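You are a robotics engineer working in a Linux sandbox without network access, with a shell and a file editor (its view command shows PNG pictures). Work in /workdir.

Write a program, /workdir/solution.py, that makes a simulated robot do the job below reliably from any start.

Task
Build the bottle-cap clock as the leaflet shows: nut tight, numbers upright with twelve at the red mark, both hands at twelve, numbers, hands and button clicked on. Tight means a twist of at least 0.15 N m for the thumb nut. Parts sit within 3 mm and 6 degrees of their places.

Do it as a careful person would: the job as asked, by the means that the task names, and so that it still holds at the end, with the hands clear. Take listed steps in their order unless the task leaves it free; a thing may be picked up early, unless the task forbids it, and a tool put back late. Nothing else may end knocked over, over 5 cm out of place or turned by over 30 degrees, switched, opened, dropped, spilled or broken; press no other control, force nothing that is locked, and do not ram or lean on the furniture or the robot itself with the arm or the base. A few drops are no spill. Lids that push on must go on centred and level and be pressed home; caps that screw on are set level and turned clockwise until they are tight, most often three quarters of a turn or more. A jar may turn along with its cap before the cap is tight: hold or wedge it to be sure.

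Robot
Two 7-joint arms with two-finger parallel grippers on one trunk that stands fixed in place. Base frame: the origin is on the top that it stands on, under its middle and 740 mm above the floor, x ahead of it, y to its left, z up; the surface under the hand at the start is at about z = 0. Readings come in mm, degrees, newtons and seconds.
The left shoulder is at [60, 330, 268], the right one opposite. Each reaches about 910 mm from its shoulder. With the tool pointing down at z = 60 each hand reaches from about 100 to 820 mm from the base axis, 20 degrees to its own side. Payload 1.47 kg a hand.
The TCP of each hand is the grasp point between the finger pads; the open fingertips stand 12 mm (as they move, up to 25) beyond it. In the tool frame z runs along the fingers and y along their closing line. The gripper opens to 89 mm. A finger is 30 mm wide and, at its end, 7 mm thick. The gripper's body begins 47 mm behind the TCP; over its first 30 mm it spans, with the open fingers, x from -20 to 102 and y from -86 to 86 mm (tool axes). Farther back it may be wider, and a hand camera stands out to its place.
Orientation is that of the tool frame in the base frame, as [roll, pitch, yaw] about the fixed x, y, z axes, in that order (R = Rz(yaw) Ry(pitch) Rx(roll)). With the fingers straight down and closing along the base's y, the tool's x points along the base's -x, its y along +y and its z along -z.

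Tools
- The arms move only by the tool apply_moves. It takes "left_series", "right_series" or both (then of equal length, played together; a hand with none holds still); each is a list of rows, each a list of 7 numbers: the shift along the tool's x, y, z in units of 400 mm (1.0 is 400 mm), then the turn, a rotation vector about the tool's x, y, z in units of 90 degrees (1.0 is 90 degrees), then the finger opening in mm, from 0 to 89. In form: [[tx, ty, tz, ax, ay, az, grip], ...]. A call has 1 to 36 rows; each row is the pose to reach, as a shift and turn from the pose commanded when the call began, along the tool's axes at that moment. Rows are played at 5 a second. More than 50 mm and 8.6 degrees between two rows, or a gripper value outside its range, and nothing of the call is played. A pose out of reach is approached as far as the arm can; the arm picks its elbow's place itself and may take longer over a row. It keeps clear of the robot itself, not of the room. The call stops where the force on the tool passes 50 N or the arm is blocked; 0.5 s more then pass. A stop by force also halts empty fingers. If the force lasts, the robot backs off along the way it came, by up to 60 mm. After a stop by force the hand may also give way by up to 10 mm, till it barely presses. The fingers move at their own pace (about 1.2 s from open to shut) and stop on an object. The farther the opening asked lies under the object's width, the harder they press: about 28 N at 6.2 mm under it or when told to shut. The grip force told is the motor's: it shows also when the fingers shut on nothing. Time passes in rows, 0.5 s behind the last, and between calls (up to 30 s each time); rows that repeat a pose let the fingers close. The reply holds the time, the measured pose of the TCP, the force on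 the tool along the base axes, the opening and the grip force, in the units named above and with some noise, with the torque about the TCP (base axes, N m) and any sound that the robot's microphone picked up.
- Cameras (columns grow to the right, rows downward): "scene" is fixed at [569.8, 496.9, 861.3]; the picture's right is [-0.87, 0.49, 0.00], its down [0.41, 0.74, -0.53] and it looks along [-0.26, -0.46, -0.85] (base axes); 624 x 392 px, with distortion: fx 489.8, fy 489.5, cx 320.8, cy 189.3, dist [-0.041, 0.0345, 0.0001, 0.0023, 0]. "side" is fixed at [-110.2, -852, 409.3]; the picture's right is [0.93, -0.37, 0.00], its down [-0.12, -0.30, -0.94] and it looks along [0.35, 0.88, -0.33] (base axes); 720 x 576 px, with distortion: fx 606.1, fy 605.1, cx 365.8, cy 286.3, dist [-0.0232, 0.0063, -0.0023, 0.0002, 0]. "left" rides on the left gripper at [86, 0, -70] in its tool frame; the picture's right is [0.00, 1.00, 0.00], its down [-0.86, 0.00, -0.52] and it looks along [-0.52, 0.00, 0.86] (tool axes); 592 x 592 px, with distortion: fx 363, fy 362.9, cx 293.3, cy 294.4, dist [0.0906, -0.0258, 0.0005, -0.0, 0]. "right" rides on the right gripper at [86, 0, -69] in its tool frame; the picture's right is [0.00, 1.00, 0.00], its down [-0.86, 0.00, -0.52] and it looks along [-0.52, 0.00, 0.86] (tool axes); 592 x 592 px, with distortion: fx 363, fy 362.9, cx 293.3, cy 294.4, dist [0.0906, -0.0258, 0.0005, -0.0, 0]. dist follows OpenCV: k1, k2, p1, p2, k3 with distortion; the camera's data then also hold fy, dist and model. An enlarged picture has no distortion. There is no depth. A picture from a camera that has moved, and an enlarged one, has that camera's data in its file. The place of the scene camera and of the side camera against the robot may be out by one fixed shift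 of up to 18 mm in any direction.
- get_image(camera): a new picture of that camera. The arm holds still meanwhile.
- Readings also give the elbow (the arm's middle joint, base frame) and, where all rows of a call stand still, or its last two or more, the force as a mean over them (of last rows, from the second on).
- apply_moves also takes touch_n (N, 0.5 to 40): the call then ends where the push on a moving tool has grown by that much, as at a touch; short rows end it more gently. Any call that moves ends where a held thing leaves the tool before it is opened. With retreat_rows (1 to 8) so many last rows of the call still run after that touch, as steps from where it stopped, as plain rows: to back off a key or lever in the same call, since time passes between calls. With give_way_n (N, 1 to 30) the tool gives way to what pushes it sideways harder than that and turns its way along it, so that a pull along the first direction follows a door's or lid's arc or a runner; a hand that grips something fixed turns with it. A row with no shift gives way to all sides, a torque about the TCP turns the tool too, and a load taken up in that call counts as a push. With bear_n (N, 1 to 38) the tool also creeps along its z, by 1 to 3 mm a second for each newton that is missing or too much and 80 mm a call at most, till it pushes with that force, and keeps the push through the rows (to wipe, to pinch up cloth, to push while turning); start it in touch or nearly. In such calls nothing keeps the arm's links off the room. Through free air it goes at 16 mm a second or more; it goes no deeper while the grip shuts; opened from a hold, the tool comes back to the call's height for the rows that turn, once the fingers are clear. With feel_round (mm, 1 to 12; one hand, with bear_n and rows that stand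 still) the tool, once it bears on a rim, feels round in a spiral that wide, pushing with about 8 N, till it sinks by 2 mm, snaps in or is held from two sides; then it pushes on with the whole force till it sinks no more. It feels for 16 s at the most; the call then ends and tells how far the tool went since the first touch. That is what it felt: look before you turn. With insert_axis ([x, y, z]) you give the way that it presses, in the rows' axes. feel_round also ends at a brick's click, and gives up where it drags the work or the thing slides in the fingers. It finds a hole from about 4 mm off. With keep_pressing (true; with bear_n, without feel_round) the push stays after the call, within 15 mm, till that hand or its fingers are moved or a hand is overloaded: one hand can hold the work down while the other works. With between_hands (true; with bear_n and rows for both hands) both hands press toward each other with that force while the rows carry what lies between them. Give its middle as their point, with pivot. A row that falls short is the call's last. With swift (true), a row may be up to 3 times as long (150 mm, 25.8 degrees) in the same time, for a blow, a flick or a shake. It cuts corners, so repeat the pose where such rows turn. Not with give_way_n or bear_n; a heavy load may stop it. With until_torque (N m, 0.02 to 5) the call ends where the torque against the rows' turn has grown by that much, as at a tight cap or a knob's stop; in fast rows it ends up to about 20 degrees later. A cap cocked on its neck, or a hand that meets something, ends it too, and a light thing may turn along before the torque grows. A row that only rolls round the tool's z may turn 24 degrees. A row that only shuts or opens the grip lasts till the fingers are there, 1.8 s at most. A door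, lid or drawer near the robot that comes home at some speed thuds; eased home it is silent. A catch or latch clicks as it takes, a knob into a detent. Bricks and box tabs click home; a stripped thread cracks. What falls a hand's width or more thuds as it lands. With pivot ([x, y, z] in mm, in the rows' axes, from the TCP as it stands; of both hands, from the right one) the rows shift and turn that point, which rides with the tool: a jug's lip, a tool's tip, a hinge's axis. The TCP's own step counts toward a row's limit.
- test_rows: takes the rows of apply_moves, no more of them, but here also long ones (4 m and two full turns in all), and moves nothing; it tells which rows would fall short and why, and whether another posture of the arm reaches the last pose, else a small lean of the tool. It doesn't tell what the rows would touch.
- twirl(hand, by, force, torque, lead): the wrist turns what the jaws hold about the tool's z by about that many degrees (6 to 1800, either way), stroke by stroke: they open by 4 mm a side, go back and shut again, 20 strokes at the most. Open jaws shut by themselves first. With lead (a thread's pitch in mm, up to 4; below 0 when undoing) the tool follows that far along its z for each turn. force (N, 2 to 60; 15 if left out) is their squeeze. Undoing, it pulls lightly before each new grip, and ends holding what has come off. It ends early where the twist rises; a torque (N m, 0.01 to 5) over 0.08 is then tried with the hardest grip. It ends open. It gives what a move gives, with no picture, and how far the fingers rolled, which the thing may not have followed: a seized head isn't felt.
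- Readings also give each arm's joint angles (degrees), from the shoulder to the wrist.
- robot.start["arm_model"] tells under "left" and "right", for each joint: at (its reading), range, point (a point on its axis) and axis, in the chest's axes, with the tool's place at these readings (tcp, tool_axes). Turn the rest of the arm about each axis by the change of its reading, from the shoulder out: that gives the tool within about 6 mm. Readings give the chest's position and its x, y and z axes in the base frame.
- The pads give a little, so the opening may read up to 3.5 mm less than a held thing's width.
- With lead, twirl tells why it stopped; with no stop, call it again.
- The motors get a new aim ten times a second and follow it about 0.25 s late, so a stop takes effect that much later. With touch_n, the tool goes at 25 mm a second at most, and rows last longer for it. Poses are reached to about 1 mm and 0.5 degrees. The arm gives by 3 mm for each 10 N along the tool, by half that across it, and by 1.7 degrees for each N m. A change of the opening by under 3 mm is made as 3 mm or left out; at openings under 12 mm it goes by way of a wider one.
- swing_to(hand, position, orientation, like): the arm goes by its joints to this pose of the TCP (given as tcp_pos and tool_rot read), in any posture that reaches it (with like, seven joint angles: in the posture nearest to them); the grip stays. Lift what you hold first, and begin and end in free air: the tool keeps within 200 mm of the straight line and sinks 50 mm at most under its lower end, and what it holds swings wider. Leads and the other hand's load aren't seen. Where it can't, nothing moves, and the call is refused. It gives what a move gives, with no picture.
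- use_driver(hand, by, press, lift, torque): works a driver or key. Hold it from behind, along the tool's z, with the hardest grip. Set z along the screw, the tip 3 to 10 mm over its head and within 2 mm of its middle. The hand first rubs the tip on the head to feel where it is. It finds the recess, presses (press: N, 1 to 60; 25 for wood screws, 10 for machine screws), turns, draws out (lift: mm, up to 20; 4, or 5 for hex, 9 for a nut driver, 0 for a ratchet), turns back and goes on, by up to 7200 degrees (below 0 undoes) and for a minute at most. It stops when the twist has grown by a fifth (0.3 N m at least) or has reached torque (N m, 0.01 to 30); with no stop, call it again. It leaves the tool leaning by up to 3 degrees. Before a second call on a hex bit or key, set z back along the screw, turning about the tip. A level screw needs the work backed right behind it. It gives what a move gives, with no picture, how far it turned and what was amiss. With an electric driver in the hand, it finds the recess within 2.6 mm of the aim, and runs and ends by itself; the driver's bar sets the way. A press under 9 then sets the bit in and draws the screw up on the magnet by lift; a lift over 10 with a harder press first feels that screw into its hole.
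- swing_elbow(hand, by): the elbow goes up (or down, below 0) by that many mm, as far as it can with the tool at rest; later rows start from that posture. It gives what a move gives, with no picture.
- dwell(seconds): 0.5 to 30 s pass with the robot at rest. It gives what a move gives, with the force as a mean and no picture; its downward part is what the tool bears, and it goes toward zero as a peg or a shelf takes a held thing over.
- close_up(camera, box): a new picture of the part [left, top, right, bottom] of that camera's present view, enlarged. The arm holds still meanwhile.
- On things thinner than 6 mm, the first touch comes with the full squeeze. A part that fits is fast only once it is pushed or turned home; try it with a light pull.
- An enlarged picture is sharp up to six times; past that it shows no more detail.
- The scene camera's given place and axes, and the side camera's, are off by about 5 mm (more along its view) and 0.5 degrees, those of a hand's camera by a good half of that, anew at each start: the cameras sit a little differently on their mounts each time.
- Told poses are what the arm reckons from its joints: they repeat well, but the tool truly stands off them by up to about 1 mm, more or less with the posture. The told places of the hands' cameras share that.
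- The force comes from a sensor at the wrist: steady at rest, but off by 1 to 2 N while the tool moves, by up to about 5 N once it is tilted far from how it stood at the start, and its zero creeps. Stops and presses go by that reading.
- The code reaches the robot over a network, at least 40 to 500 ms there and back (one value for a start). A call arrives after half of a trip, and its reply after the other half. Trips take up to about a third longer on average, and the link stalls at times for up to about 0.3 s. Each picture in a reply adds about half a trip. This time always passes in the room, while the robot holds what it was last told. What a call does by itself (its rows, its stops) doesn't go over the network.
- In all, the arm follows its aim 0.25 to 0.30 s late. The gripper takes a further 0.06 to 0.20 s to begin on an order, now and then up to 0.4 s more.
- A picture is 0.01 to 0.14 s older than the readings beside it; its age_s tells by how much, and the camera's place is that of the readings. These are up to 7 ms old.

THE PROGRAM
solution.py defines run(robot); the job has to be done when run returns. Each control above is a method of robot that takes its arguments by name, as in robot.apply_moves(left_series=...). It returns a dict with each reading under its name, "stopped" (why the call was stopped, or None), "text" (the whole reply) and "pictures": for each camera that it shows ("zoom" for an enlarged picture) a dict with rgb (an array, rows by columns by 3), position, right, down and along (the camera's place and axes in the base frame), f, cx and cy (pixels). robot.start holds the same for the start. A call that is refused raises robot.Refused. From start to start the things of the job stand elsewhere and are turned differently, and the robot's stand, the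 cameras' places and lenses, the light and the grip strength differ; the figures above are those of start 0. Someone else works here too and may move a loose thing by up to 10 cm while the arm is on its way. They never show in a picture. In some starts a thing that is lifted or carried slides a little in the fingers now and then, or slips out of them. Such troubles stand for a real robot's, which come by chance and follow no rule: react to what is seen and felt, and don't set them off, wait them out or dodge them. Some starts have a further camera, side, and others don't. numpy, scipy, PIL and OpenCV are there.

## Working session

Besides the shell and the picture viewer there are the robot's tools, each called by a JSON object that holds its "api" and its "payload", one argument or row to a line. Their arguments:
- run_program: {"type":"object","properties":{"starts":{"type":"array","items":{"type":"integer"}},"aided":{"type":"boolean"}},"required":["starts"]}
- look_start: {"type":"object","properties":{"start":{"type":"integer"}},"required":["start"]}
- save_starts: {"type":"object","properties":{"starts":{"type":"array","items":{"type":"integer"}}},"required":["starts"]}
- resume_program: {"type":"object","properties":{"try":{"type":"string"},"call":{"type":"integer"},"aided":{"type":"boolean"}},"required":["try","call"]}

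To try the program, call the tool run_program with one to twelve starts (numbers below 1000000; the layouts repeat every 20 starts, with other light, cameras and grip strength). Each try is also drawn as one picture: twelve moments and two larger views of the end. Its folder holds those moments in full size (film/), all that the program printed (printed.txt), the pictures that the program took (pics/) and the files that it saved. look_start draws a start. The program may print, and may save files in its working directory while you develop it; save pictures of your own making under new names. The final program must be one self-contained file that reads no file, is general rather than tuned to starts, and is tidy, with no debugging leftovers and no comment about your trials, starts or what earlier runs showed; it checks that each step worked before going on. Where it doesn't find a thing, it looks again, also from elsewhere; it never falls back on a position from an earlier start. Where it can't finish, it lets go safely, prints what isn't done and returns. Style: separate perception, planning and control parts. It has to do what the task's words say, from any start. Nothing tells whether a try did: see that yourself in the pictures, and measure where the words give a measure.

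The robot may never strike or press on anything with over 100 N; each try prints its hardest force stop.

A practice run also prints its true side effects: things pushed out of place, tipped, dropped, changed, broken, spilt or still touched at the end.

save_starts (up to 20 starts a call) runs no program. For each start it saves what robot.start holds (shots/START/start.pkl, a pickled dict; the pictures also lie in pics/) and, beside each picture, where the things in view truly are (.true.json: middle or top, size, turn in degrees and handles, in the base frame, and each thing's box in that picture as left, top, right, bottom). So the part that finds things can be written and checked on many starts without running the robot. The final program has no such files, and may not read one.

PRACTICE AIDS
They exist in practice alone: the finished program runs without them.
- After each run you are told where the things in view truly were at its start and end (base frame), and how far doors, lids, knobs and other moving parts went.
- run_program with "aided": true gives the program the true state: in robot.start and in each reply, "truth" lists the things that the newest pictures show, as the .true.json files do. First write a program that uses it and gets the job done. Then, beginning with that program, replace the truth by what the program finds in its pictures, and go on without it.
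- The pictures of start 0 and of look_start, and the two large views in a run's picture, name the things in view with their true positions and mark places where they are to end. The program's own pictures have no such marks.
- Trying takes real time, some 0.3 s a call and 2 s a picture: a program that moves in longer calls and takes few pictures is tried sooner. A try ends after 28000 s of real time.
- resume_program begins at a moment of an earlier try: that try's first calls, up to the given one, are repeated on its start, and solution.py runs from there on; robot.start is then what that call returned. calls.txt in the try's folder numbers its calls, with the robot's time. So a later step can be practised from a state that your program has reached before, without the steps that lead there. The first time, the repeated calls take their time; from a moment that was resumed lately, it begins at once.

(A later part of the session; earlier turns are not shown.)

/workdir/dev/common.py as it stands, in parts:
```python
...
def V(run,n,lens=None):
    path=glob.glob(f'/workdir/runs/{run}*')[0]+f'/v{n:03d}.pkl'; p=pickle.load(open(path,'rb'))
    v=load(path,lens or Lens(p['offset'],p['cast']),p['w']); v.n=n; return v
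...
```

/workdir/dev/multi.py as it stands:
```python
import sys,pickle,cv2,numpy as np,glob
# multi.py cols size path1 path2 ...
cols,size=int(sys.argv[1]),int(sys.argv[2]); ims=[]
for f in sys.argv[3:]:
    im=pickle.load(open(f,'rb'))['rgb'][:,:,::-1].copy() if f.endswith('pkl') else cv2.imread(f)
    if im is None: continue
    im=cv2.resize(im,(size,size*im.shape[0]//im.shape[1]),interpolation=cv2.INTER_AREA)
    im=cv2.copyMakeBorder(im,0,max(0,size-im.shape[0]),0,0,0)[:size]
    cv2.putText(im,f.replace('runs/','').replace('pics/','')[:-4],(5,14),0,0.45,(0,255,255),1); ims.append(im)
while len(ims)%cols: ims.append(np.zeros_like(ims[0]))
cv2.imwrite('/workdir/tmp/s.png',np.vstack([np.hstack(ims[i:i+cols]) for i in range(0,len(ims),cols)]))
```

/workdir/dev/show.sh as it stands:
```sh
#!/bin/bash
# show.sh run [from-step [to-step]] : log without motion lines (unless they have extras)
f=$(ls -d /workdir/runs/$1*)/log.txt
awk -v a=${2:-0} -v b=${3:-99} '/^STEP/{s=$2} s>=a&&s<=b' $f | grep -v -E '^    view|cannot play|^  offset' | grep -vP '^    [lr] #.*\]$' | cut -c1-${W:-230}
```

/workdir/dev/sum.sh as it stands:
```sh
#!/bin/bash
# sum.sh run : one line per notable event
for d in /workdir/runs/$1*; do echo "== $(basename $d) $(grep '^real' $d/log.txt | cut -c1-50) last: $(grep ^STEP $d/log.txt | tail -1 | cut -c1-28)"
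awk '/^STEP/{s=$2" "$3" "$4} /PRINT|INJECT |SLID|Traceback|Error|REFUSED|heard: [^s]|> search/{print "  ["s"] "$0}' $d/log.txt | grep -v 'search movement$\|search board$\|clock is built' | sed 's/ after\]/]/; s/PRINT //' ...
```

```bash
cd /workdir && N=30 dev/sum.sh 055; W=220 dev/show.sh 055_start150 17 | cut -c1-220 | head -120
```

```text
== 055_start143 real 1053.71 calls 804 views 171 last: STEP 21 new after call 796 r
  [19 minute hand] Setback: the minute hand is no longer where it was.
  [19 minute hand]  > search minute hand
== 055_start146 real 1089.44 calls 872 views 188 last: STEP 21 new after call 864 r
  [5 nut]   SLID nut v 63 [344.31, 199.3, 76.48, 83.42, 0.15] tool d [-0.3, 0.82, -0.27, 0.05, -0.07, 6.94] shown 0.93
  [20 button]  > search button
  [20 button]   SLID button v 173 [331.36, -225.11, 27.84, 45.34, 89.47] tool d [-0.21, 0.1, -0.07, 0.98, -0.66, -4.04] shown 0.93
== 055_start147 real 935.59 calls 706 views 155 last: STEP 21 new after call 698 r
  [20 button]  > search button
== 055_start148 real 1014.61 calls 719 views 152 last: STEP 21 new after call 711 r
  [5 nut]   SLID nut v 62 [344.79, 98.93, 75.57, 22.79, 0.45] tool d [-0.36, 0.71, 1.2, -0.22, 0.02, 6.95] shown 0.94
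  [8 cap 6]   SLID cap 6 v 79 [263.67, 100.18, 50.21, -0.88, 3.72] tool d [-0.22, 0.87, -0.63, -3.7, -0.39, 0.15] shown 1.0
== 055_start150 real 1225.61 calls 863 views 196 last: STEP 17 cap 11 after call 61
  [1 movement] Setback: the left arm was stopped in row 3 (left hand): the held thing left the tool.
  [8 cap 6]   SLID cap 6 v 87 [265.67, 100.82, 48.34, 1.25, 4.08] tool d [1.66, 0.24, 1.64, -4.01, 0.94, -1.05] shown 1.0
  [17 cap 11] Setback: the right arm was stopped in row 19 (right hand): the held thing left the tool.
  [17 cap 11]  > search cap 11
  [17 cap 11] Giving up: the cap 11 is nowhere to be seen.
  [17 cap 11] Not fitted: cap 11, hour hand, minute hand, button.
== 055_start151 real 1338.65 calls 978 views 219 last: STEP 17 cap 11 after call 67
  [1 movement] Setback: the left arm was stopped in row 8 (left hand): the held thing left the tool.
  [9 cap 9]   SLID cap 9 v 92 [344.74, 182.38, 52.91, -2.48, 11.68] tool d [-0.06, -0.44, -1.65, 11.55, -1.13, 2.96] shown 1.0
  [9 cap 9] Setback: the cap 9 catches above its seat.
  [9 cap 9]  > search cap 9
  [17 cap 11] Setback: the right arm was stopped in row 11 (right hand): the held thing left the tool.
  [17 cap 11]  > search cap 11
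  [17 cap 11] Setback: the right arm was stopped in row 23 (right hand): the held thing left the tool.
  [17 cap 11]  > search cap 11
  [17 cap 11] Giving up: the cap 11 is nowhere to be seen.
  [17 cap 11] Not fitted: cap 11, hour hand, minute hand, button.
== 055_start152 real 1080.88 calls 744 views 157 last: STEP 21 new after call 736 r
  [2 board]   SLID board v 24 [347.62, -0.38, 97.07, 1.58, 3.39] tool d [0.46, -0.5, 0.49, 1.98, 2.75, -1.37] shown 0.92
  [5 nut]   SLID nut v 57 [345.71, 0.38, 76.1, 67.83, 0.06] tool d [0.17, -0.06, 0.22, -0.13, 0.13, -7.79] shown 0.99
  [19 minute hand]   SLID minute hand v 139 [468.14, -483.72, 19.28, -44.94, 2.14] tool d [0.25, -0.66, 0.87, -1.69, 1.41, 8.72] shown 0.77
== 055_start153 real 959.98 calls 715 views 151 last: STEP 21 new after call 707 r
== 055_start155 real 1073.01 calls 742 views 160 last: STEP 21 new after call 734 r
== 055_start157 real 1363.42 calls 1111 views 209 last: STEP 21 new after call 1103 
  [1 movement] Setback: the right arm found no clear way.
  [1 movement] Setback: the right arm finds no place for the movement.
  [4 washer] Setback: the right arm was stopped in row 6 (right hand): the held thing left the tool.
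  [4 washer]  > search washer
  [4 washer] Setback: the washer is not in the fingers; they read 15.2 mm.
  [4 washer]  > search washer
  [5 nut]   SLID nut v 102 [329.0, -159.1, 20.38, 130.93, 2.26] tool d [0.68, 0.8, 0.89, -2.96, -1.74, 5.56] shown 0.96
== 055_start158 real 1182.4 calls 881 views 185 last: STEP 21 new after call 873 r
  [13 cap 10]   SLID cap 10 v 103 [386.25, 70.79, 52.18, 1.85, 7.97] tool d [-0.09, -0.35, -1.02, -7.74, -0.88, -2.42] shown 1.0
  [13 cap 10] Setback: the cap 10 catches above its seat.
  [13 cap 10]  > search cap 10
  [14 cap 2] Setback: the right arm was stopped in row 12 (right hand): the held thing left the tool.
  [14 cap 2]  > search cap 2
  [14 cap 2]   SLID cap 2 v 129 [310.67, -519.16, 103.05, -129.07, 67.95] tool d [-2.13, -1.54, 1.53, -2.72, 2.87, -3.42] shown 0.65
  [14 cap 2]  > search cap 2
  [17 cap 11] Setback: the right arm was stopped in row 3 (right hand): the held thing left the tool.
  [17 cap 11]  > search cap 11
== 055_start159 real 956.26 calls 700 views 150 last: STEP 21 new after call 692 r
  [5 nut]   SLID nut v 60 [345.26, -99.96, 77.29, 127.86, 0.16] tool d [0.99, -0.0, -0.34, -1.5, -0.1, -7.99] shown 0.99
STEP 17 cap 11 after call 615 real 921
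  plan cap 11 R grasp [158.6, -170.1, 47.2, 35.8, 10.0] to [427.1, 150.2, 61.7, 44.7, 9.9] part [417.9, 141.07, 37.48, -0.29, 0.17] room 8.0 hold [-8.61, -0.0, 26.06] cpu 1.97
 > take cap 11
  refine cap 11 v [132] [148.57, -178.15, 23.02, -9.16, 0.0] d [0.63, -0.36, 0.02, 0.0, 0.0, 0.05] shown 1.0
 > insert cap 11
    r #627 1202.5 [422.6, 150.2, 87.9, 45.0, 10.2] w 21.2 F [-0.8, -0.2, -0.2] stopped in row 19 (right hand): the held thing left the tool; the commanded pose is now the measured one
PRINT Setback: the right arm was stopped in row 19 (right hand): the held thing left the tool.
 > let_go
 > search cap 11
 > read_caps
  tray [204.45, -166.25, 0.0, -14.2, 0.0] {}
  tray [205.12, -164.72, 0.0, -14.25, 0.0] {}
 > locate cap 11 [327.97, -140.66, 12.0]
  near cap 11 [136, 137, 138] None shown False cpu 2.48
 > locate cap 11 [110.92, -213.05, 14.0]
  near cap 11 [139, 140, 141] None shown False cpu 2.05
 > locate cap 11 [148.16, -64.8, 14.0]
  near cap 11 [142, 143, 144] None shown False cpu 2.27
 > locate cap 11 [327.41, -135.48, 12.0]
  near cap 11 [146, 147, 148] None shown False cpu 2.51
 > locate cap 11 [110.45, -212.18, 14.0]
  near cap 11 [149, 150, 151] None shown False cpu 1.98
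 > locate cap 11 [344.53, -591.3, 4.0]
  near cap 11 [153, 154, 155] None shown False cpu 2.19
 > locate cap 11 [202.96, -270.67, 14.0]
  near cap 11 [156, 157, 158] None shown False cpu 1.97
 > locate cap 11 [133.37, -215.25, 30.0]
  near cap 11 [159, 160, 161] None shown False cpu 2.18
 > locate cap 11 [45.54, -590.2, 4.0]
  near cap 11 [163, 164, 165] None shown False cpu 1.96
 > locate cap 11 [143.54, -85.48, 14.0]
  near cap 11 [166, 167, 168] None shown False cpu 2.31
 > locate cap 11 [228.66, 72.51, 14.0]
  near cap 11 [169, 170, 171] None shown False cpu 2.26
 > locate cap 11 [323.75, -94.67, 12.0]
  near cap 11 [175, 176, 177] None shown False cpu 2.42
 > locate cap 11 [225.95, 107.26, 14.0]
  near cap 11 [178, 179, 180] None shown False cpu 2.33
 > locate cap 11 [-41.28, -334.34, 4.0]
  near cap 11 [181, 182, 183] None shown False cpu 2.18
 > locate cap 11 [228.51, 97.94, 14.0]
  near cap 11 [188, 189, 190] None shown False cpu 2.52
 > locate cap 11 [113.19, -212.17, 14.0]
  near cap 11 [191, 192, 193] None shown False cpu 2.22
 > locate cap 11 [325.12, -118.49, 12.0]
  near cap 11 [194, 195, 196] None shown False cpu 2.31
PRINT Giving up: the cap 11 is nowhere to be seen.
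 > let_go
PRINT Not fitted: cap 11, hour hand, minute hand, button.
real 1225.61 calls 863 views 196
```

```bash
cd /workdir && cat src/p3*
```

```text
# ---------------------------------------------------------------------------
# Perception: finding the things of the kit and reading the caps
# ---------------------------------------------------------------------------

TABLE_X, TABLE_Y = (-40.0, 740.0), (-880.0, 760.0)
BACK_ROW = 655.0  # Beyond this x the table holds tall things that are no part of the job.
MAP_STEP, LABEL_STEP = 4.0, 0.3
WELL_SEEN, FULLY_SEEN, PLAINLY_SEEN = 0.55, 0.72, 0.9  # shares of a part's edges


def map_grid(x_range=TABLE_X, y_range=TABLE_Y, step=MAP_STEP):
    """Points on the plane z = 0, as an array of x by y by 3."""
    x, y = np.meshgrid(np.arange(*x_range, step), np.arange(*y_range, step), indexing="ij")
    return np.dstack([x, y, np.zeros_like(x)])


def paint_map(views, paint, grid):
    """For each point of the grid: 1 where the views show the paint, -1 where not, 0 where they show nothing."""
    total = seen = 0
    for view in views:
        pixels = view.project(grid)
        clear = sample(view.clear.astype(np.float32), pixels)
        total, seen = total + clear * (2 * sample(view.paint(paint), pixels) - 1), seen + clear
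    return total / np.maximum(seen, 1)


def match_pattern(views, thing, grid, yaws, allowed=True):
    """How well at best the thing's pattern shows on the grid, from -1 to 1, and at which level pose."""
    maps = [paint_map(views, patch.paint, grid + patch.z * UP) for patch in thing.pattern]
    half = math.ceil((0.71 * thing.size + 20) / MAP_STEP)
    best = -1.0, None
    for yaw in yaws:
        score = 0
        for patch, image in zip(thing.pattern, maps):
            kernel = np.zeros((2 * half + 1, 2 * half + 1), np.float32)
            cells = np.round(patch.points @ turn(z=yaw)[:2, :2].T / MAP_STEP).astype(int) + half
            np.add.at(kernel, tuple(cells.T), patch.weight / len(cells))
            score = score + cv2.filter2D(image, -1, kernel, borderType=cv2.BORDER_CONSTANT)
        score = np.where(allowed, score, -9) / sum(abs(patch.weight) for patch in thing.pattern)
        cell = np.unravel_index(score.argmax(), score.shape)
        if score[cell] > best[0]:
            best = float(score[cell]), frame(grid[cell]) @ turn(z=yaw)
    return best


def find_large(views, thing, height=0.0, taken=()):
    """The level pose of a large thing anywhere on the table, but not on the taken solids; or None."""
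    grid = map_grid()
    allowed = np.ones(grid.shape[:2], bool)
    for solid in taken:
        allowed &= solid.distance(grid + solid.corners[:, 2].mean() * UP) > 30
    period = 90 if thing in (CRADLE, DIAL) else 180
    score, pose = match_pattern(views, thing, grid + height * UP, np.arange(-period / 2, period / 2, 5), allowed)
    if score < 0.4:
        return None
    return fit(views, thing.shape, pose, (6, 6, 0, 0, 0, 3), (8, 5, 3, 2))


def find_near(view, thing, guess, held=False):
    """The pose of a large thing within a few cm and degrees of the guess, as one view has it; held keeps it level."""
    (x, y, z), span = place_of(guess), 0.71 * thing.size + 50
    grid = map_grid((x - span, x + span), (y - span, y + span)) + z * UP
    near = np.linalg.norm(grid - (x, y, z), axis=2) < 35
    pose = match_pattern([view], thing, grid, yaw_of(guess) + np.arange(-6, 7, 3), near)[1]
    spread = (6, 6, 0, 0, 0, 3) if held else (6, 6, 8, 1, 1, 3)
    return fit([view], thing.shape, pose, spread, (7, 5, 3.5, 2.5, 1.5, 1, 0.6))


def facing_right_way(views, thing, pose):
    """Of the four quarter turns of a square thing, the one at which the views show its front."""
    def likeness(turned):
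        return sum(patch.weight * paint_map(views, patch.paint, carry(turned, [
            np.c_[patch.points, np.full(len(patch.points), patch.z)]])).mean() for patch in thing.front)

    return max((pose @ spin for spin in turns(90)), key=likeness)


def find_papers(views, taken):
    """Wedges, side by side, that hold the leaflet and the card, which lean back behind the work."""
    grid = map_grid((470, TABLE_X[1]))
    pale = paint_map(views, "pale", grid) > 0.3
    for view in views:
        pale &= sample(view.cover(taken, grow=12).astype(np.float32), view.project(grid)) == 0
    pale = ndimage.binary_opening(ndimage.binary_closing(pale, iterations=3), np.ones((8, 8)))
    wedges = []
    for first in range(0, grid.shape[1], 10):
        points = grid[:, first:first + 10][pale[:, first:first + 10]]
        if len(points):
            foot = points[:, 0].min() - MAP_STEP
            wedges.append(Solid([(foot + x, y, z) for x, z in ((0, 0), (200, 0), (160, 300))
                                 for y in (points[:, 1].min() - MAP_STEP, points[:, 1].max() + MAP_STEP)]))
    return wedges


def blobs_of(view, part, known, height):
    """Patches that may be the part or its label and that no known solid accounts for, as (merit, view, pixel)."""
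    blobs = patches_of(view, part.paint, sum(solid.hull.area for solid in part.shape.solids[:part.painted]) / 4, known, height)
    return blobs + (patches_of(view, "label", 2.4 * LABEL_RADIUS ** 2, known, height) if part.label else [])


def patches_of(view, paint, whole, known, height):
    """Sharply bounded patches of a paint whose area is about whole."""
    open_view = view.clear & ~view.cover(known, grow=3)
    gap = max(1, round(0.5 * view.scale(view.at_height(view.size / 2, height))))
    mask = cv2.morphologyEx(((view.paint(paint) > 0.5) & open_view).astype(np.uint8), cv2.MORPH_CLOSE,
                            np.ones((2 * gap + 1, 2 * gap + 1)))
    sharp = ndimage.maximum_filter(view.slopes(), 5 if paint == "steel" else 3) / 0.1
    sharp = np.minimum(sharp, 1) * ndimage.minimum_filter(open_view, 5, mode="constant")
    blobs = []
    for outline in cv2.findContours(mask, cv2.RETR_LIST, cv2.CHAIN_APPROX_NONE)[0]:
        moments, outline = cv2.moments(outline), outline[:, 0]
        if cv2.contourArea(outline, oriented=True) < -4:
            middle = np.array([moments["m10"], moments["m01"]]) / moments["m00"]
            point = view.at_height(middle, height)
            share = (moments["m00"] + len(outline) / 2) / view.scale(point) ** 2 / whole
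            if 0.25 < share < 2.6 and TABLE_X[0] < point[0] < BACK_ROW and view.rays(middle)[2] < -0.4:
                solidity = moments["m00"] / cv2.contourArea(cv2.convexHull(outline))
                merit = sharp[outline[:, 1], outline[:, 0]].mean() ** 2 * min(solidity / 0.7, 1)
                blobs.append((merit * math.exp(-math.log(share / 1.2) ** 2 / 2), view, middle))
    return blobs


@functools.lru_cache(maxsize=None)
def orientations(period):
    """Rotations about 15 degrees apart, for a silhouette that is the same after a turn by period about z."""
    leans = [turn(z=azimuth) @ turn(y=tilt) for tilt in range(0, 181, 15)
             for azimuth in np.linspace(0, 360, max(1, round(24 * math.sin(math.radians(tilt)))), endpoint=False)]
    return np.array([lean @ turn(z=spin) for lean in leans for spin in range(0, period, 15)])


class Silhouettes:
    """Compares a part's painted area and its label with the paint that some views show about a point.

    Paint on a lookalike says little for the part, and its lack where something
    may stand in front says little against it.
    """

    def __init__(self, views, part, point, lookalikes, others):
        self.views, self.part = views, part
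        self.solids = part.shape.solids[:part.painted]
        corners = np.vstack([solid.corners for solid in self.solids])
        self.core = (corners.min(axis=0) + corners.max(axis=0)) / 2
        span = 2.3 * np.linalg.norm(corners - self.core, axis=1).max()
        self.cell = max(0.8, span / 50)
        self.side = 2 * math.ceil(span / self.cell / 2) + 1
        self.zooms = [1 / (self.cell * view.scale(point)) for view in views]
        self.paints, self.maps = [part.paint] + ["label"] * bool(part.label), []
        for view, zoom in zip(views, self.zooms):
            shows = np.array([2 * view.paint(paint) - 1 for paint in self.paints])
            doubtful = np.where(shows > 0, view.cover(lookalikes, grow=2), view.cover(others))
            shows = np.dstack(np.float32(shows * np.where(doubtful, 0.2, 1) * view.clear))
            self.maps.append(cv2.GaussianBlur(shows, (0, 0), 0.4 / zoom))

    def drawn(self, view, zoom, pose):
        """The painted area at a pose, in cells about the part's core."""
        middle = view.project(carry(pose, self.core))
        image = np.zeros((3 * self.side, 3 * self.side, len(self.paints)), np.uint8)
        areas = [(solid.corners, (255, 0)) for solid in self.solids]
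        if self.part.label and faces(pose, view) > 0:
            areas.append((circle(LABEL_RADIUS, CAP_TOP, 24), (0, 255)))
        for corners, value in areas:
            cells = (view.project(carry(pose, corners)) - middle) * 3 * zoom + (len(image) - 1) / 2
            cv2.fillConvexPoly(image, cv2.convexHull(np.round(cells * 16).astype(np.int32)), value, shift=4)
        return cv2.resize(image, (self.side,) * 2, interpolation=cv2.INTER_AREA).astype(np.float32) / 255

    def around(self, point, margin):
        """For each view the paint in cells about a point, with a margin round the silhouette."""
        half = self.side // 2 + margin
        cells = np.dstack(np.mgrid[-half:half + 1, -half:half + 1][::-1])
        return [sample(shows, view.project(point) + cells / zoom)
                for view, zoom, shows in zip(self.views, self.zooms, self.maps)]

    def search(self, point, rotations, reach, steps):
        """For each rotation: how much paint is covered at best within reach of the point, and at which pose."""
        points = point + np.mgrid[-steps:steps + 1, -steps:steps + 1, -steps:steps + 1].reshape(3, -1).T * reach / steps
        points = points[points[:, 2] > -reach / steps]
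        cells = [np.round((view.project(points) - view.project(point)) * zoom).astype(int)
                 for view, zoom in zip(self.views, self.zooms)]
        margin = np.abs(cells).max()
        windows, found = self.around(point, margin), []
        for rotation in rotations:
            pose = frame(point) @ rotation @ frame(-self.core)
            covers = sum(cv2.matchTemplate(window, self.drawn(view, zoom, pose), cv2.TM_CCORR)[y + margin, x + margin]
                         for view, zoom, window, (x, y) in zip(self.views, self.zooms, windows, map(np.transpose, cells)))
            found.append((covers.max(), frame(points[covers.argmax()] - point) @ pose))
        return sorted(found, key=lambda result: -result[0])

    def cover(self, pose):
        """How much paint is covered at a pose, and how much could be."""
        images = [self.drawn(view, zoom, pose) for view, zoom in zip(self.views, self.zooms)]
        return np.sum(np.multiply(images, self.around(carry(pose, self.core), 0))), np.sum(images)

    def candidates(self, point, period):
        """The best level pose, and the best few at any tilt that differ."""
        rough = [pose for _, pose in self.search(point, orientations(period), 24, 8)]
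        rough = rough[:60] + [pose for pose in rough if tilt_of(pose) < 1][:4]
        poses = [pose for _, pose in sorted((
            self.search(carry(pose, self.core), [frame(rotation=pose[:3, :3])], 4, 4)[0] for pose in rough),
            key=lambda result: -result[0])]
        chosen = [next(pose for pose in poses if tilt_of(pose) < 1)]
        for pose in poses:
            gaps = [gap_between(pose, other) for other in chosen[1:]]
            if len(chosen) < 4 and all(distance > self.part.size / 2 or angle > 25 for distance, angle in gaps):
                chosen.append(pose)
        return chosen


def drop_below(point, others):
    """How far a point is above the table or the solid under it, if that is within 12 mm."""
    drops = np.arange(0, 12, 0.5)
    below = point - np.outer(drops, UP)
    return drops[np.argmax(np.min([below[:, 2], *(solid.distance(below) for solid in others)], axis=0) <= 0)]


def pose_near(views, part, point, lookalikes, others):
    """The part's pose, however it lies near the point, from two or more views; None if they don't show it."""
    silhouettes = Silhouettes(views, part, point, lookalikes, others)
    candidates = silhouettes.candidates(point, 360 if part in HANDS else 90 if part is MOVEMENT else 15)
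    most_cover = max(1, *(silhouettes.cover(pose)[0] for pose in candidates))
    spins = turns(90) if part is MOVEMENT else [np.eye(4), turn(z=15)] if part is NUT else [np.eye(4)]
    body = Shape(silhouettes.solids)
    starts = [(guess, (3, 3, 3, tipping, tipping, 12)) for guess, tipping in zip(candidates, (0, 12, 12, 12))]
    drop = drop_below(place_of(candidates[0]), others)
    if drop > 1.5:  # Sides that mirror the table make a part seem to float.
        starts.append((shift(z=-drop) @ candidates[0], (3, 3, 0, 0, 0, 12)))
    best = 0, None
    for (guess, spread), side in itertools.product(starts, (np.eye(4), part.turned_over(np.eye(4)))):
        rough = fit(views, body, guess @ side, spread, (4, 3, 2, 1.5, 1), part.paint, others)
        for spin in spins:
            pose, shown = refine(views, part, rough @ spin, (2, 2, 2, 4, 4, 6), 2 if part is MOVEMENT else 1, others)
            cover, whole = silhouettes.cover(pose)
            corners = carry(pose, part.corners)
            buried = np.mean(np.min([corners[:, 2], *(solid.distance(corners) for solid in others)], axis=0) < -2.5)
            merit = shown + cover / most_cover - max(0, -2 - corners[:, 2].min()) / 10
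            if part is MOVEMENT:
                merit += agreement(views, HANGER, pose, None, [*others, body.solids[0].moved(pose)]) / 2
            if merit > best[0] and shown > WELL_SEEN and shown + cover / whole > 1.05 and buried < 0.3:
                best = merit, pose
    return best[1]


def pose_about(view, part, guess, spread, others):
    """The pose of a part within a few mm of the guess, and the share of it that shows; other edges may mislead a first fit."""
    found = [refine([view], part, guess, spread, 3, others)]
    if found[0][1] < FULLY_SEEN:
        steps = [np.zeros(3)] + [2 * heading(angle) for angle in range(0, 360, 60)]
        found += [refine([view], part, frame(step) @ guess, spread, 1, others) for step in steps]
    return max(found, key=lambda result: result[1])


def pose_in_fingers(view, part, guess, middle):
    """The pose of a held part, which may have slid about the middle of the grip, and the share of it that shows."""
    def refined(start):
        return refine([view], part, start, (1.5, 1.5, 0.5, 3, 3, 4), 2)

    pivot = frame(middle, view.tool[:3, :3])
    slides = [pivot @ motion(sign * step) @ inverse(pivot)
              for step in np.diag((4, 0, 3, 9, 9, 9)) if step.any() for sign in (1, -1)]
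    pose, shown = refined(guess)
    for _ in range(4):
        if shown > PLAINLY_SEEN:
            break
        best = max((refined(slide @ pose) for slide in slides), key=lambda found: found[1])
        if best[1] < shown + 0.04:
            break
        pose, shown = best
    return refined(pose) if gap_between(guess, pose)[1] > 3 else (pose, shown)


def hand_on_shaft(view, hand, seat, others):
    """The pose of a hand that hangs at any turn on the shaft, and the share of it that shows.

    A loose hand rests above its seat, and its blade droops.
    """
    reach = hand.corners[:, 0].max()
    along = np.arange(13, reach - 5, 2.0)
    probes = np.array([[(x, y, 1.4) for x in along] for y in (0, -9, 9)])
    shows = np.float32(view.paint(hand.paint) * view.clear / (view.smooth[..., 0] + 20))  # Shadows count less.
    found = []
    for height, droop in ((0, 0), (2, 0), (2, 5), (7, 3)):
        poses = [shift(z=height) @ seat @ spin @ turn(y=droop) for spin in turns(1.5)]
        blade, *flanks = np.array([sample(shows, view.project(carry(pose, probes))).mean(axis=1) for pose in poses]).T
        guess = poses[ndimage.uniform_filter1d(2 * blade - sum(flanks), 7, mode="wrap").argmax()]
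        pose, shown = refine([view], hand, guess, (0.7, 0.7, 1.5, 3, 3, 5), 3, others)
        in_view = sample(view.clear.astype(np.float32), view.project(carry(pose, probes[:1]))).mean()
        found.append((pose, shown if in_view > 0.6 else 0.0))
    return max(found, key=lambda result: result[1])


def refine(views, part, guess, spread, reach, others=()):
    """The part's pose within reach of the guess, and the share of its edges that show there."""
    reaches = [step for step in (3, 2, 1.4, 1, 0.7, 0.5, 0.4) if step <= reach]
    if not part.label:
        pose = fit(views, part.shape, guess, spread, reaches, None, others)
        return pose, share_shown(views, part.shape, pose, None, others)
    facing = sorted((view for view in views if faces(guess, view) > 0.25), key=lambda view: -faces(guess, view))
    if facing:
        score, start = match_label(facing[0], part, guess, reach + 3)
        if score > 0.65:
            pose = fit(facing, part.label, frame(place_of(guess), start[:3, :3]), spread, (0.7, 0.5, 0.4, 0.3), None, others, start)
            shown = share_shown(facing, part.label, pose, None, others)
            return pose, shown if shown > PLAINLY_SEEN or read_label(facing[0], pose, 2)[1] is part else 0.0
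        if faces(guess, facing[0]) > 0.4:
            return guess, 0.0
    pose = fit(views, part.shape, guess, (*spread[:5], 0), [*reaches[:-2], 1], part.paint, others)
    inside = [sample(view.paint(part.paint), view.project(carry(pose, [circle(6, CAP_TOP)]))).mean()
              for view in views if faces(pose, view) < -0.6]
    if np.mean(inside or [1]) < 0.3:
        return pose, 0.0
    return pose, 0.5 + 0.3 * share_shown(views, part.shape, pose, part.paint, others)


def faces(pose, view):
    """How squarely the top of a thing faces the camera, from -1 to 1."""
    return unit(place_of(view.pose) - place_of(pose)) @ pose[:3, 2]


def share_shown(views, shape, pose, paint, others):
    """The share of a shape's edges that show; between several views the arm's own errors are allowed for."""
    if len(views) == 1:
        return agreement(views, shape, pose, paint, others)
    own_poses = [fit([view], shape, pose, (0.3, 0.3, 0.3, 0, 0, 0), (1, 0.5), paint, others) for view in views]
    return np.mean([agreement([view], shape, own, paint, others) for view, own in zip(views, own_poses)])


@functools.lru_cache(maxsize=None)
def label_kernels(number):
    """The disc of a label, and for each 5 degrees of turn its print with mean 0 and length 1."""
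    half = round(10.2 / LABEL_STEP)
    disc = (np.hypot(*np.mgrid[-half:half + 1, -half:half + 1]) <= half).astype(np.float32)
    kernels = []
    for spin in turns(5):
        ink = np.zeros(disc.shape, np.uint8)
        outlines = [np.round((carry(spin, outline)[:, 1::-1] / LABEL_STEP + half) * 16).astype(np.int32)
                    for outline in number_outlines(number)]
        ink = cv2.GaussianBlur(cv2.fillPoly(ink, outlines, 255, shift=4).astype(np.float32), (0, 0), 0.8)
        kernel = (ink[disc > 0].mean() - ink) * disc
        kernels.append((spin, kernel / length(kernel)))
    return disc, kernels


def match_label(view, cap, guess, reach):
    """How well at best the cap's number shows within reach of the guess, from 0 to 1, and at which pose."""
    disc, kernels = label_kernels(cap.number)
    span = (len(disc) // 2 + round(reach / LABEL_STEP)) * LABEL_STEP
    grid = map_grid(*[(-span, span + LABEL_STEP / 2)] * 2, LABEL_STEP)
    image = sample(view.smooth.max(axis=2), view.project(carry(guess, grid + CAP_TOP * UP))) + 10
    paper = cv2.morphologyEx(image, cv2.MORPH_CLOSE, cv2.getStructuringElement(cv2.MORPH_ELLIPSE, (15, 15)))
    image = 200 * (image / paper - 1)
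    sums, squares = (cv2.matchTemplate(values, disc, cv2.TM_CCORR) for values in (image, image * image))
    contrast = np.sqrt(np.maximum(squares - sums ** 2 / disc.sum(), 25 * disc.sum()))
    best = 0.0, guess
    for spin, kernel in kernels:
        score = cv2.matchTemplate(image, kernel, cv2.TM_CCORR) / contrast
        row, column = np.unravel_index(score.argmax(), score.shape)
        if score[row, column] > best[0]:
            best = float(score[row, column]), guess @ frame(grid[row + len(disc) // 2, column + len(disc) // 2]) @ spin
    return best


def read_label(view, guess, reach):
    """The cap whose number shows best within reach of the guess, as (score, cap, pose)."""
    matches = [(*match_label(view, cap, guess, reach), cap) for cap in CAPS]
    score, pose, cap = max(matches, key=lambda match: match[0])
    return score, cap, pose


def read_tray(view, tray):
    """The poses of the caps that the view shows on the tray's posts."""
    labels = sorted((read_label(view, tray @ frame(place), 5) for place in TRAY_PLACES), key=lambda label: label[0])
    return {cap: pose for score, cap, pose in labels if score > 0.8}


def table_ends(views):
    """The least and the greatest y up to which the views show the table."""
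    grid = map_grid(y_range=(-1000, 1000))
    shown = ndimage.binary_opening(paint_map(views, "table", grid) > 0.3, np.ones((10, 10)))
    if not shown.any():
        raise Trouble("the table does not show")
    return grid[shown][:, 1].min(), grid[shown][:, 1].max()


def bare_table(views, grid):
    """For each point of the grid, how far the nearest spot is that the views don't show as bare table."""
    bare = ndimage.binary_closing(paint_map(views, "table", grid) > 0)
    return ndimage.distance_transform_edt(bare) * MAP_STEP
```

```bash
cd /workdir && cat dev/common.py; grep -n "view" runs/055_start150/log.txt | sed -n '133,150p'; ls runs/055_start150/film | head -20; python3 - <<'E'
exec(open('dev/common.py').read())
import cv2
for r,ns in (('055_start150',(135,145,152)),):
    for n in ns:
        v=V(r,n); cv2.imwrite(f'tmp/a{n}.png',np.clip(v.rgb[:,:,::-1],0,255).astype(np.uint8))
E
python3 dev/multi.py 3 600 tmp/a135.png tmp/a145.png tmp/a152.png
```

```text
import sys,glob,pickle,copy,json,os
for _f in sorted(glob.glob('/workdir/src/p*.py')): exec(compile(open(_f).read(),_f,'exec'),globals())
np.set_printoptions(precision=2,suppress=True,linewidth=170)
def load(path,lens=None,w=88.8):
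    p=pickle.load(open(path,'rb'))
    if 'dist' in p:
        K=np.array([[p['f'],0,p['cx']],[0,p['fy'],p['cy']],[0,0,1]]); K2=K.copy(); K2[1,1]=p['f']
        p['rgb']=cv2.undistort(p['rgb'],K,p['dist'],None,K2)
    return View(p,lens or Lens(),frame(p['tcp'],p['R']),finger_solids(w) if 'finger_solids' in globals() else [])
def overlay(view,items,crop=None,size=592,gain=1.2):
    im=np.clip(view.rgb[:,:,::-1]*gain,0,255).astype(np.uint8)
    x0,y0,s=0,0,592
    if crop is not None:
        c=view.project(crop[0]); s=int(crop[1]*view.scale(crop[0])); x0,y0=int(c[0]-s/2),int(c[1]-s/2)
    k=size/s
    im=cv2.warpAffine(im,np.array([[k,0,-k*x0],[0,k,-k*y0]]),(size,size),flags=cv2.INTER_LINEAR)
    for shape,pose in items:
        idx,px,_=edges_in_sight(view,shape,pose,(),False)
        for q in (px-(x0,y0))*k: cv2.circle(im,(int(q[0]*16),int(q[1]*16)),12,(255,0,255),-1,cv2.LINE_AA,4)
    return im
def tile(ims,cols,out='/workdir/tmp/s.png'):
    ims=list(ims)
    while len(ims)%cols: ims.append(np.zeros_like(ims[0]))
    cv2.imwrite(out,np.vstack([np.hstack(ims[i:i+cols]) for i in range(0,len(ims),cols)]))
def label(im,t): cv2.putText(im,t,(4,14),0,0.45,(0,255,255),1); return im
from scipy.spatial import cKDTree
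def dims_fit(build,dims,V,pose,spread,reaches=(2,1.5,1,0.7,0.5,0.4,0.3),lens=False,sig=1.0,name=''):
    keys=list(dims); dims=dict(dims); sp=np.r_[spread,[sig]*len(keys),np.array([4,4,4,.5,.5,.5])*lens]
    for r in reaches:
        S=build(**dims); G=[]
        for k in keys:
            S2=build(**{**dims,k:dims[k]+1e-3}); d,i=cKDTree(S2.points).query(S.points)
            G.append((S2.points[i]-S.points)/1e-3*(d<0.01)[:,None])
        G=np.array(G).reshape(len(keys),len(S.points),3); tree=cKDTree(S.points); M=[]
        for v in V:
            e=match_edges(v,S,pose,r); i=tree.query(e.points)[1]; P0=e.points.copy()
            def misses(t,e=e,g=G[:,i],P0=P0):
                pts=P0+np.tensordot(t[6:-6],g,1)
                px=e.view.pixels_of(carry(inverse(e.view.pose@motion(t[-6:]))@pose@motion(t[:6]),pts))
                return np.sum((px-e.targets)*e.normals,1)/e.scale
            e.misses=misses; M.append(e)
        t=adjust(M,lambda t,v:t,np.zeros(len(sp)),sp,max(r/2,1/M[0].scale))
        pose=pose@motion(t[:6])
        for k,d in zip(keys,t[6:-6]): dims[k]+=d
        if lens: V[0].lens.offset=V[0].lens.offset@motion(t[-6:])
    S=build(**dims)
    print(name,six_of(pose),{k:round(float(v),2) for k,v in dims.items()},'agree',round(agreement(V,S,pose),2),six_of(V[0].lens.offset) if lens else '')
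    return S,pose
def V(run,n,lens=None):
    path=glob.glob(f'/workdir/runs/{run}*')[0]+f'/v{n:03d}.pkl'; p=pickle.load(open(path,'rb'))
    v=load(path,lens or Lens(p['offset'],p['cast']),p['w']); v.n=n; return v
def P6(p): return None if p is None else np.r_[place_of(p),yaw_of(p),tilt_of(p)]
def state(run,i):
    import builtins; builtins.__KIT__=globals(); kit={t.name:t for t in (CRADLE,STRIP,TRAY,*LEAFLET)}
    class U(pickle.Unpickler):
        def persistent_load(s,k): return kit.get(k)
    b=Builder.__new__(Builder); b.__dict__.update(U(open(glob.glob(f'/workdir/runs/{run}*')[0]+f'/state{i:02d}.pkl','rb')).load()['b'])
    if not hasattr(b.bench,'wall'): b.bench.set_ends(-900,900)
    return b
def misfit(view,shape,pose,others=(),size=592,gain=1.3):
    im=np.clip(255*(view.rgb[:,:,::-1]/255)**(1/gain),0,255).astype(np.uint8).copy()
    e=match_edges(view,shape,pose,0.6,None,others); ok=(np.abs(e.misses(inverse(view.pose)@pose))<max(0.3,1.5/e.scale))&(e.weights>0.1)
    for q,o,w in zip(view.project(carry(pose,e.points)),ok,e.weights): cv2.circle(im,(int(q[0]*16),int(q[1]*16)),18,(0,255,0) if o else (0,0,255) if w>0.1 else (255,0,0),-1,cv2.LINE_AA,4)
    return label(cv2.resize(im,(size,size),interpolation=cv2.INTER_AREA),'%.2f'%ok.mean())
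824:    view 133 r #638
828:    view 134 r #642
831:    view 135 r #645
834:    view 136 r #648
836:    view 137 r #651
838:    view 138 r #654
842:    view 139 r #657
844:    view 140 r #660
846:    view 141 r #663
850:    view 142 r #666
852:    view 143 r #669
854:    view 144 r #672
857:    view 145 r #675
860:    view 146 r #678
862:    view 147 r #681
864:    view 148 r #684
868:    view 149 r #687
870:    view 150 r #690
00_0s.png
01_45s.png
02_102s.png
03_149s.png
04_219s.png
05_324s.png
06_560s.png
07_821s.png
08_1016s.png
09_1189s.png
10_1467s.png
11_1705s.png
```

View /workdir/tmp/s.png

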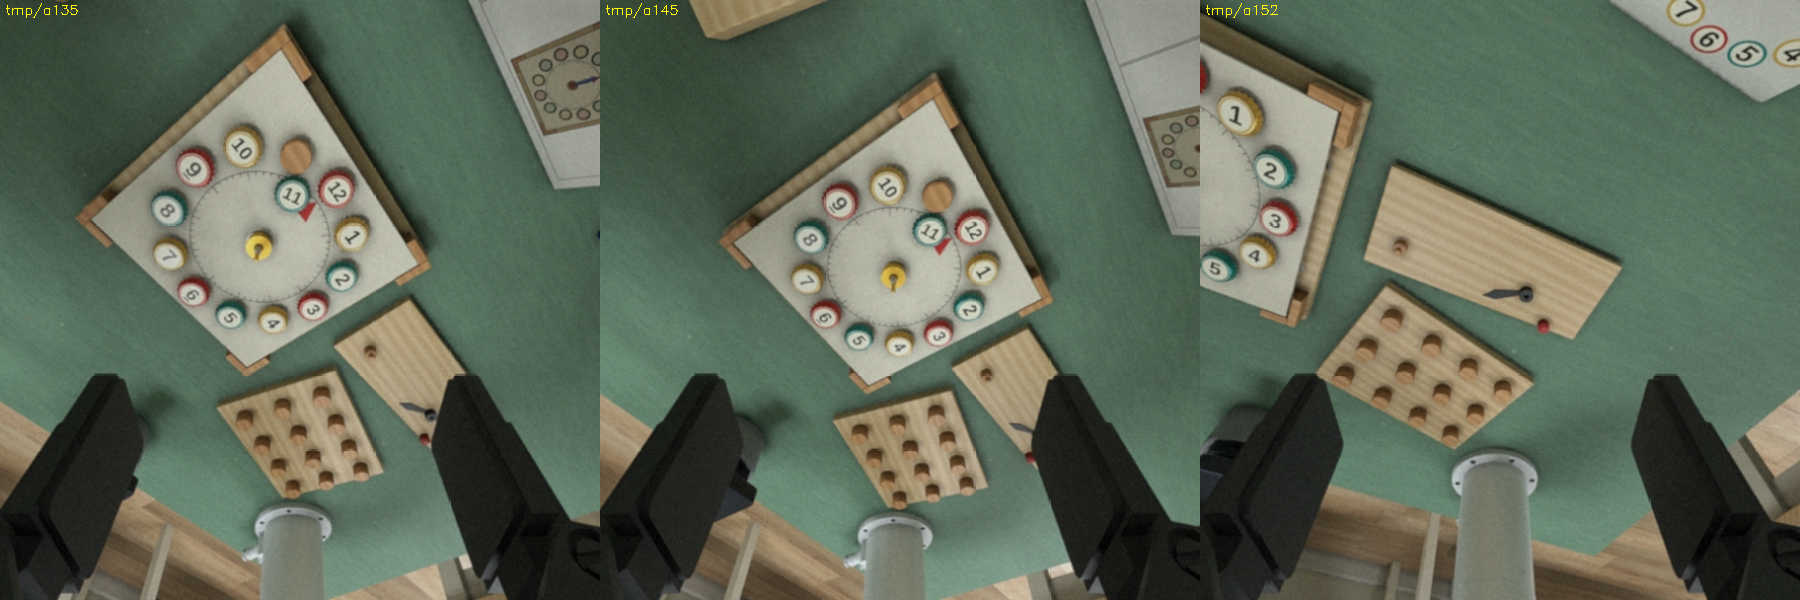

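```bash
cd /workdir && sed -n 1,140p src/p2*; grep -n "def lookalikes" -A14 src/p4*
```

```text
# ---------------------------------------------------------------------------
# Perception: pictures, colours and the fitting of shapes to edges
# ---------------------------------------------------------------------------

TABLE_TINT = np.array([-0.23, -0.19])
HOUSING_SLOPE = 0.72  # Below this slope of its rays a camera may see its own gripper.

# For each paint: log(red / green), log(blue / green), brightness and, where it
# matters, the sum of both logs; each as the corners of a trapezoid of membership.
ANY = (-1e4, -1e3, 1e3, 1e4)
PAINTS = {
    "table": ((-0.6, -0.45, -0.16, -0.08), (-0.7, -0.5, -0.05, 0.05), ANY),
    "wood": ((0.04, 0.10, 0.45, 0.6), (-0.85, -0.7, -0.18, -0.1), ANY),
    "orange": ((0.19, 0.27, 0.5, 0.65), (-0.85, -0.7, -0.3, -0.2), ANY),
    "pale": ((-0.14, -0.08, 0.06, 0.12), (-0.3, -0.22, 0.15, 0.25), (70, 100, 300, 301)),
    "black": ((-0.19, -0.12, 0.14, 0.24), (-0.3, -0.14, 0.2, 0.3), (-2, -1, 80, 110)),
    "steel": ((-0.16, -0.1, 0.05, 0.1), (-0.16, -0.08, 0.3, 0.4), (35, 55, 300, 301)),
    "red": ((0.45, 0.7, 9, 10), (-0.6, -0.4, 0.3, 0.4), ANY),
    "blue": ((-10, -9, -0.15, -0.02), (0.1, 0.3, 9, 10), ANY),
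    "yellow": ((-0.14, -0.04, 0.5, 0.7), ANY, ANY, (-10, -9, -0.42, -0.3)),
    "label": ((-0.12, -0.06, 0.07, 0.12), (-0.28, -0.2, 0.2, 0.3)),
    "teal": ((-10, -9, -0.6, -0.42), (-0.5, -0.4, 0.05, 0.15), ANY),
}


def log_tint(rgb):
    logs = np.log(rgb + 4)
    return logs[..., [0, 2]] - logs[..., 1:2]


@dataclass
class Lens:
    """What has been learnt about one hand's camera."""
    offset: np.ndarray = field(default_factory=lambda: np.eye(4))
    cast: np.ndarray = field(default_factory=lambda: np.zeros(2))

    def learn_cast(self, view):
        tint = log_tint(view.smooth)[(view.paint("table") > 0.5) & view.clear]
        if len(tint) > 5000:
            self.cast = np.median(tint, axis=0) - TABLE_TINT


class View:
    """An undistorted picture of a hand's camera, and the fingers that stand in it."""

    def __init__(self, picture, lens, tool, fingers):
        self.rgb = picture["rgb"].astype(np.float32)
        self.smooth = cv2.GaussianBlur(self.rgb, (0, 0), 1.0)
        self.focal, self.centre = picture["f"], np.array([picture["cx"], picture["cy"]])
        self.told = told_pose(picture)
        self.lens, self.tool, self.fingers = lens, tool, fingers
        self.size = np.array(self.rgb.shape[1::-1])
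        self.clear = ~self.cover(fingers, tool, grow=6)
        self.clear[max(0, round(self.centre[1] + HOUSING_SLOPE * self.focal)):] = False
        self._paints = {}

    @property
    def pose(self):
        return self.told @ self.lens.offset

    def pixels_of(self, in_camera):
        return in_camera[..., :2] / np.maximum(in_camera[..., 2:], 1.0) * self.focal + self.centre

    def project(self, points):
        return self.pixels_of(carry(inverse(self.pose), points))

    def rays(self, pixels):
        flat = (np.asarray(pixels, float) - self.centre) / self.focal
        return unit(np.concatenate([flat, np.ones_like(flat[..., :1])], axis=-1)) @ self.pose[:3, :3].T

    def at_height(self, pixels, z):
        eye, rays = place_of(self.pose), self.rays(pixels)
        return eye + rays * (z - eye[2]) / rays[..., 2:]

    def scale(self, point):
        """Pixels for each mm at this point."""
        return self.focal / max(carry(inverse(self.pose), point)[2], 1.0)

    def contains(self, pixels, border=0):
        return np.all((pixels >= border) & (pixels <= self.size - 1 - border), axis=-1)

    def cover(self, solids, pose=np.eye(4), grow=0):
        """The pixels that these solids take up."""
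        mask = np.zeros(self.size[::-1], np.uint8)
        for solid in solids:
            pixels = np.clip(self.project(carry(pose, solid.corners)), -3e4, 3e4)
            outline = cv2.convexHull(np.round(pixels).astype(np.int32))
            cv2.fillConvexPoly(mask, outline, 1)
            if grow:
                cv2.polylines(mask, [outline], True, 1, 2 * int(grow))
        return mask > 0

    def paint(self, name):
        """How well each pixel matches a paint, from 0 to 1; glare washes out both a tint and the camera's cast."""
        if name not in self._paints:
            glare = np.interp(self.smooth[..., :2].min(axis=2, keepdims=True), (235, 250), (0, 1))
            tint = (log_tint(self.smooth) - self.lens.cast * (1 - glare)) * (1 + 0.9 * glare)
            channels = tint[..., 0], tint[..., 1], self.smooth[..., 1], tint.sum(axis=2)
            fits = [np.interp(channel, corners, (0, 1, 1, 0))
                    for channel, corners in zip(channels, PAINTS[name])]
            member = np.prod(fits, axis=0).astype(np.float32)
            self._paints[name] = self.without_backdrop(member) if name == "steel" else member
        return self._paints[name]

    def slopes(self):
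        """How fast the colour changes at each pixel."""
        return np.sqrt(np.square(np.gradient(np.log(self.smooth + 20), axis=(0, 1))).sum(axis=(0, 3)))

    def without_backdrop(self, member):
        """Takes from a paint the wide, even areas that share it, such as the board or a paper."""
        labels = ndimage.label((member > 0.3) & (self.slopes() < 0.035))[0]
        scale = self.scale(self.at_height(self.size / 2, 20))
        backdrop = (labels > 0) & (np.bincount(labels.ravel())[labels] > 700 * scale ** 2)
        member = member * ~ndimage.binary_dilation(backdrop, iterations=2)
        return ndimage.grey_opening(member, max(3, round(2.5 * scale)))


def told_pose(picture):
    axes = np.c_[picture["right"], picture["down"], picture["along"]]
    return frame(picture["position"], Rotation.from_matrix(axes).as_matrix())


def sample(image, pixels, outside=0.0):
    """Bilinear values of an image at a two-dimensional array of pixels."""
    pixels = np.clip(pixels, -1e4, 1e4).astype(np.float32)
    return cv2.remap(image, pixels[..., 0], pixels[..., 1], cv2.INTER_LINEAR,
                     borderMode=cv2.BORDER_CONSTANT, borderValue=outside)


@dataclass
class Edges:
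    """Edge points of a shape in one view, and where the picture has them."""
    view: View
    points: np.ndarray
    normals: np.ndarray
    targets: np.ndarray
    weights: np.ndarray
    scale: float
108:    def lookalikes(self, part):
109-        """Solids in which the part's paint may show without being the part."""
110-        alike = [other for other in self.poses if isinstance(other, Part) and other not in (part, MOVEMENT)
111-                 and (other.paint == part.paint or (is_colourless(other) and is_colourless(part)))]
112-        solids = [solid for other in alike for solid in self.solids(other)]
113-        if MOVEMENT in self.fitted:
114-            solids += [solid.moved(self.poses[MOVEMENT]) for solid in SHAFT.solids]
115-        if DIAL in self.poses and part.paint == "red":
116-            solids.append(prism(RED_MARK[:, :2], (DIAL_FACE - 1, DIAL_FACE)).moved(self.poses[DIAL]))
117-        return self.robot + self.papers + solids
118-
119-    def lies_on(self, thing, point):
120-        return thing.shape.solids[0].distance(carry(inverse(self.poses[thing]), point) * (1, 1, 0) + UP) < 0
121-
122-    def move(self, thing, pose):
```

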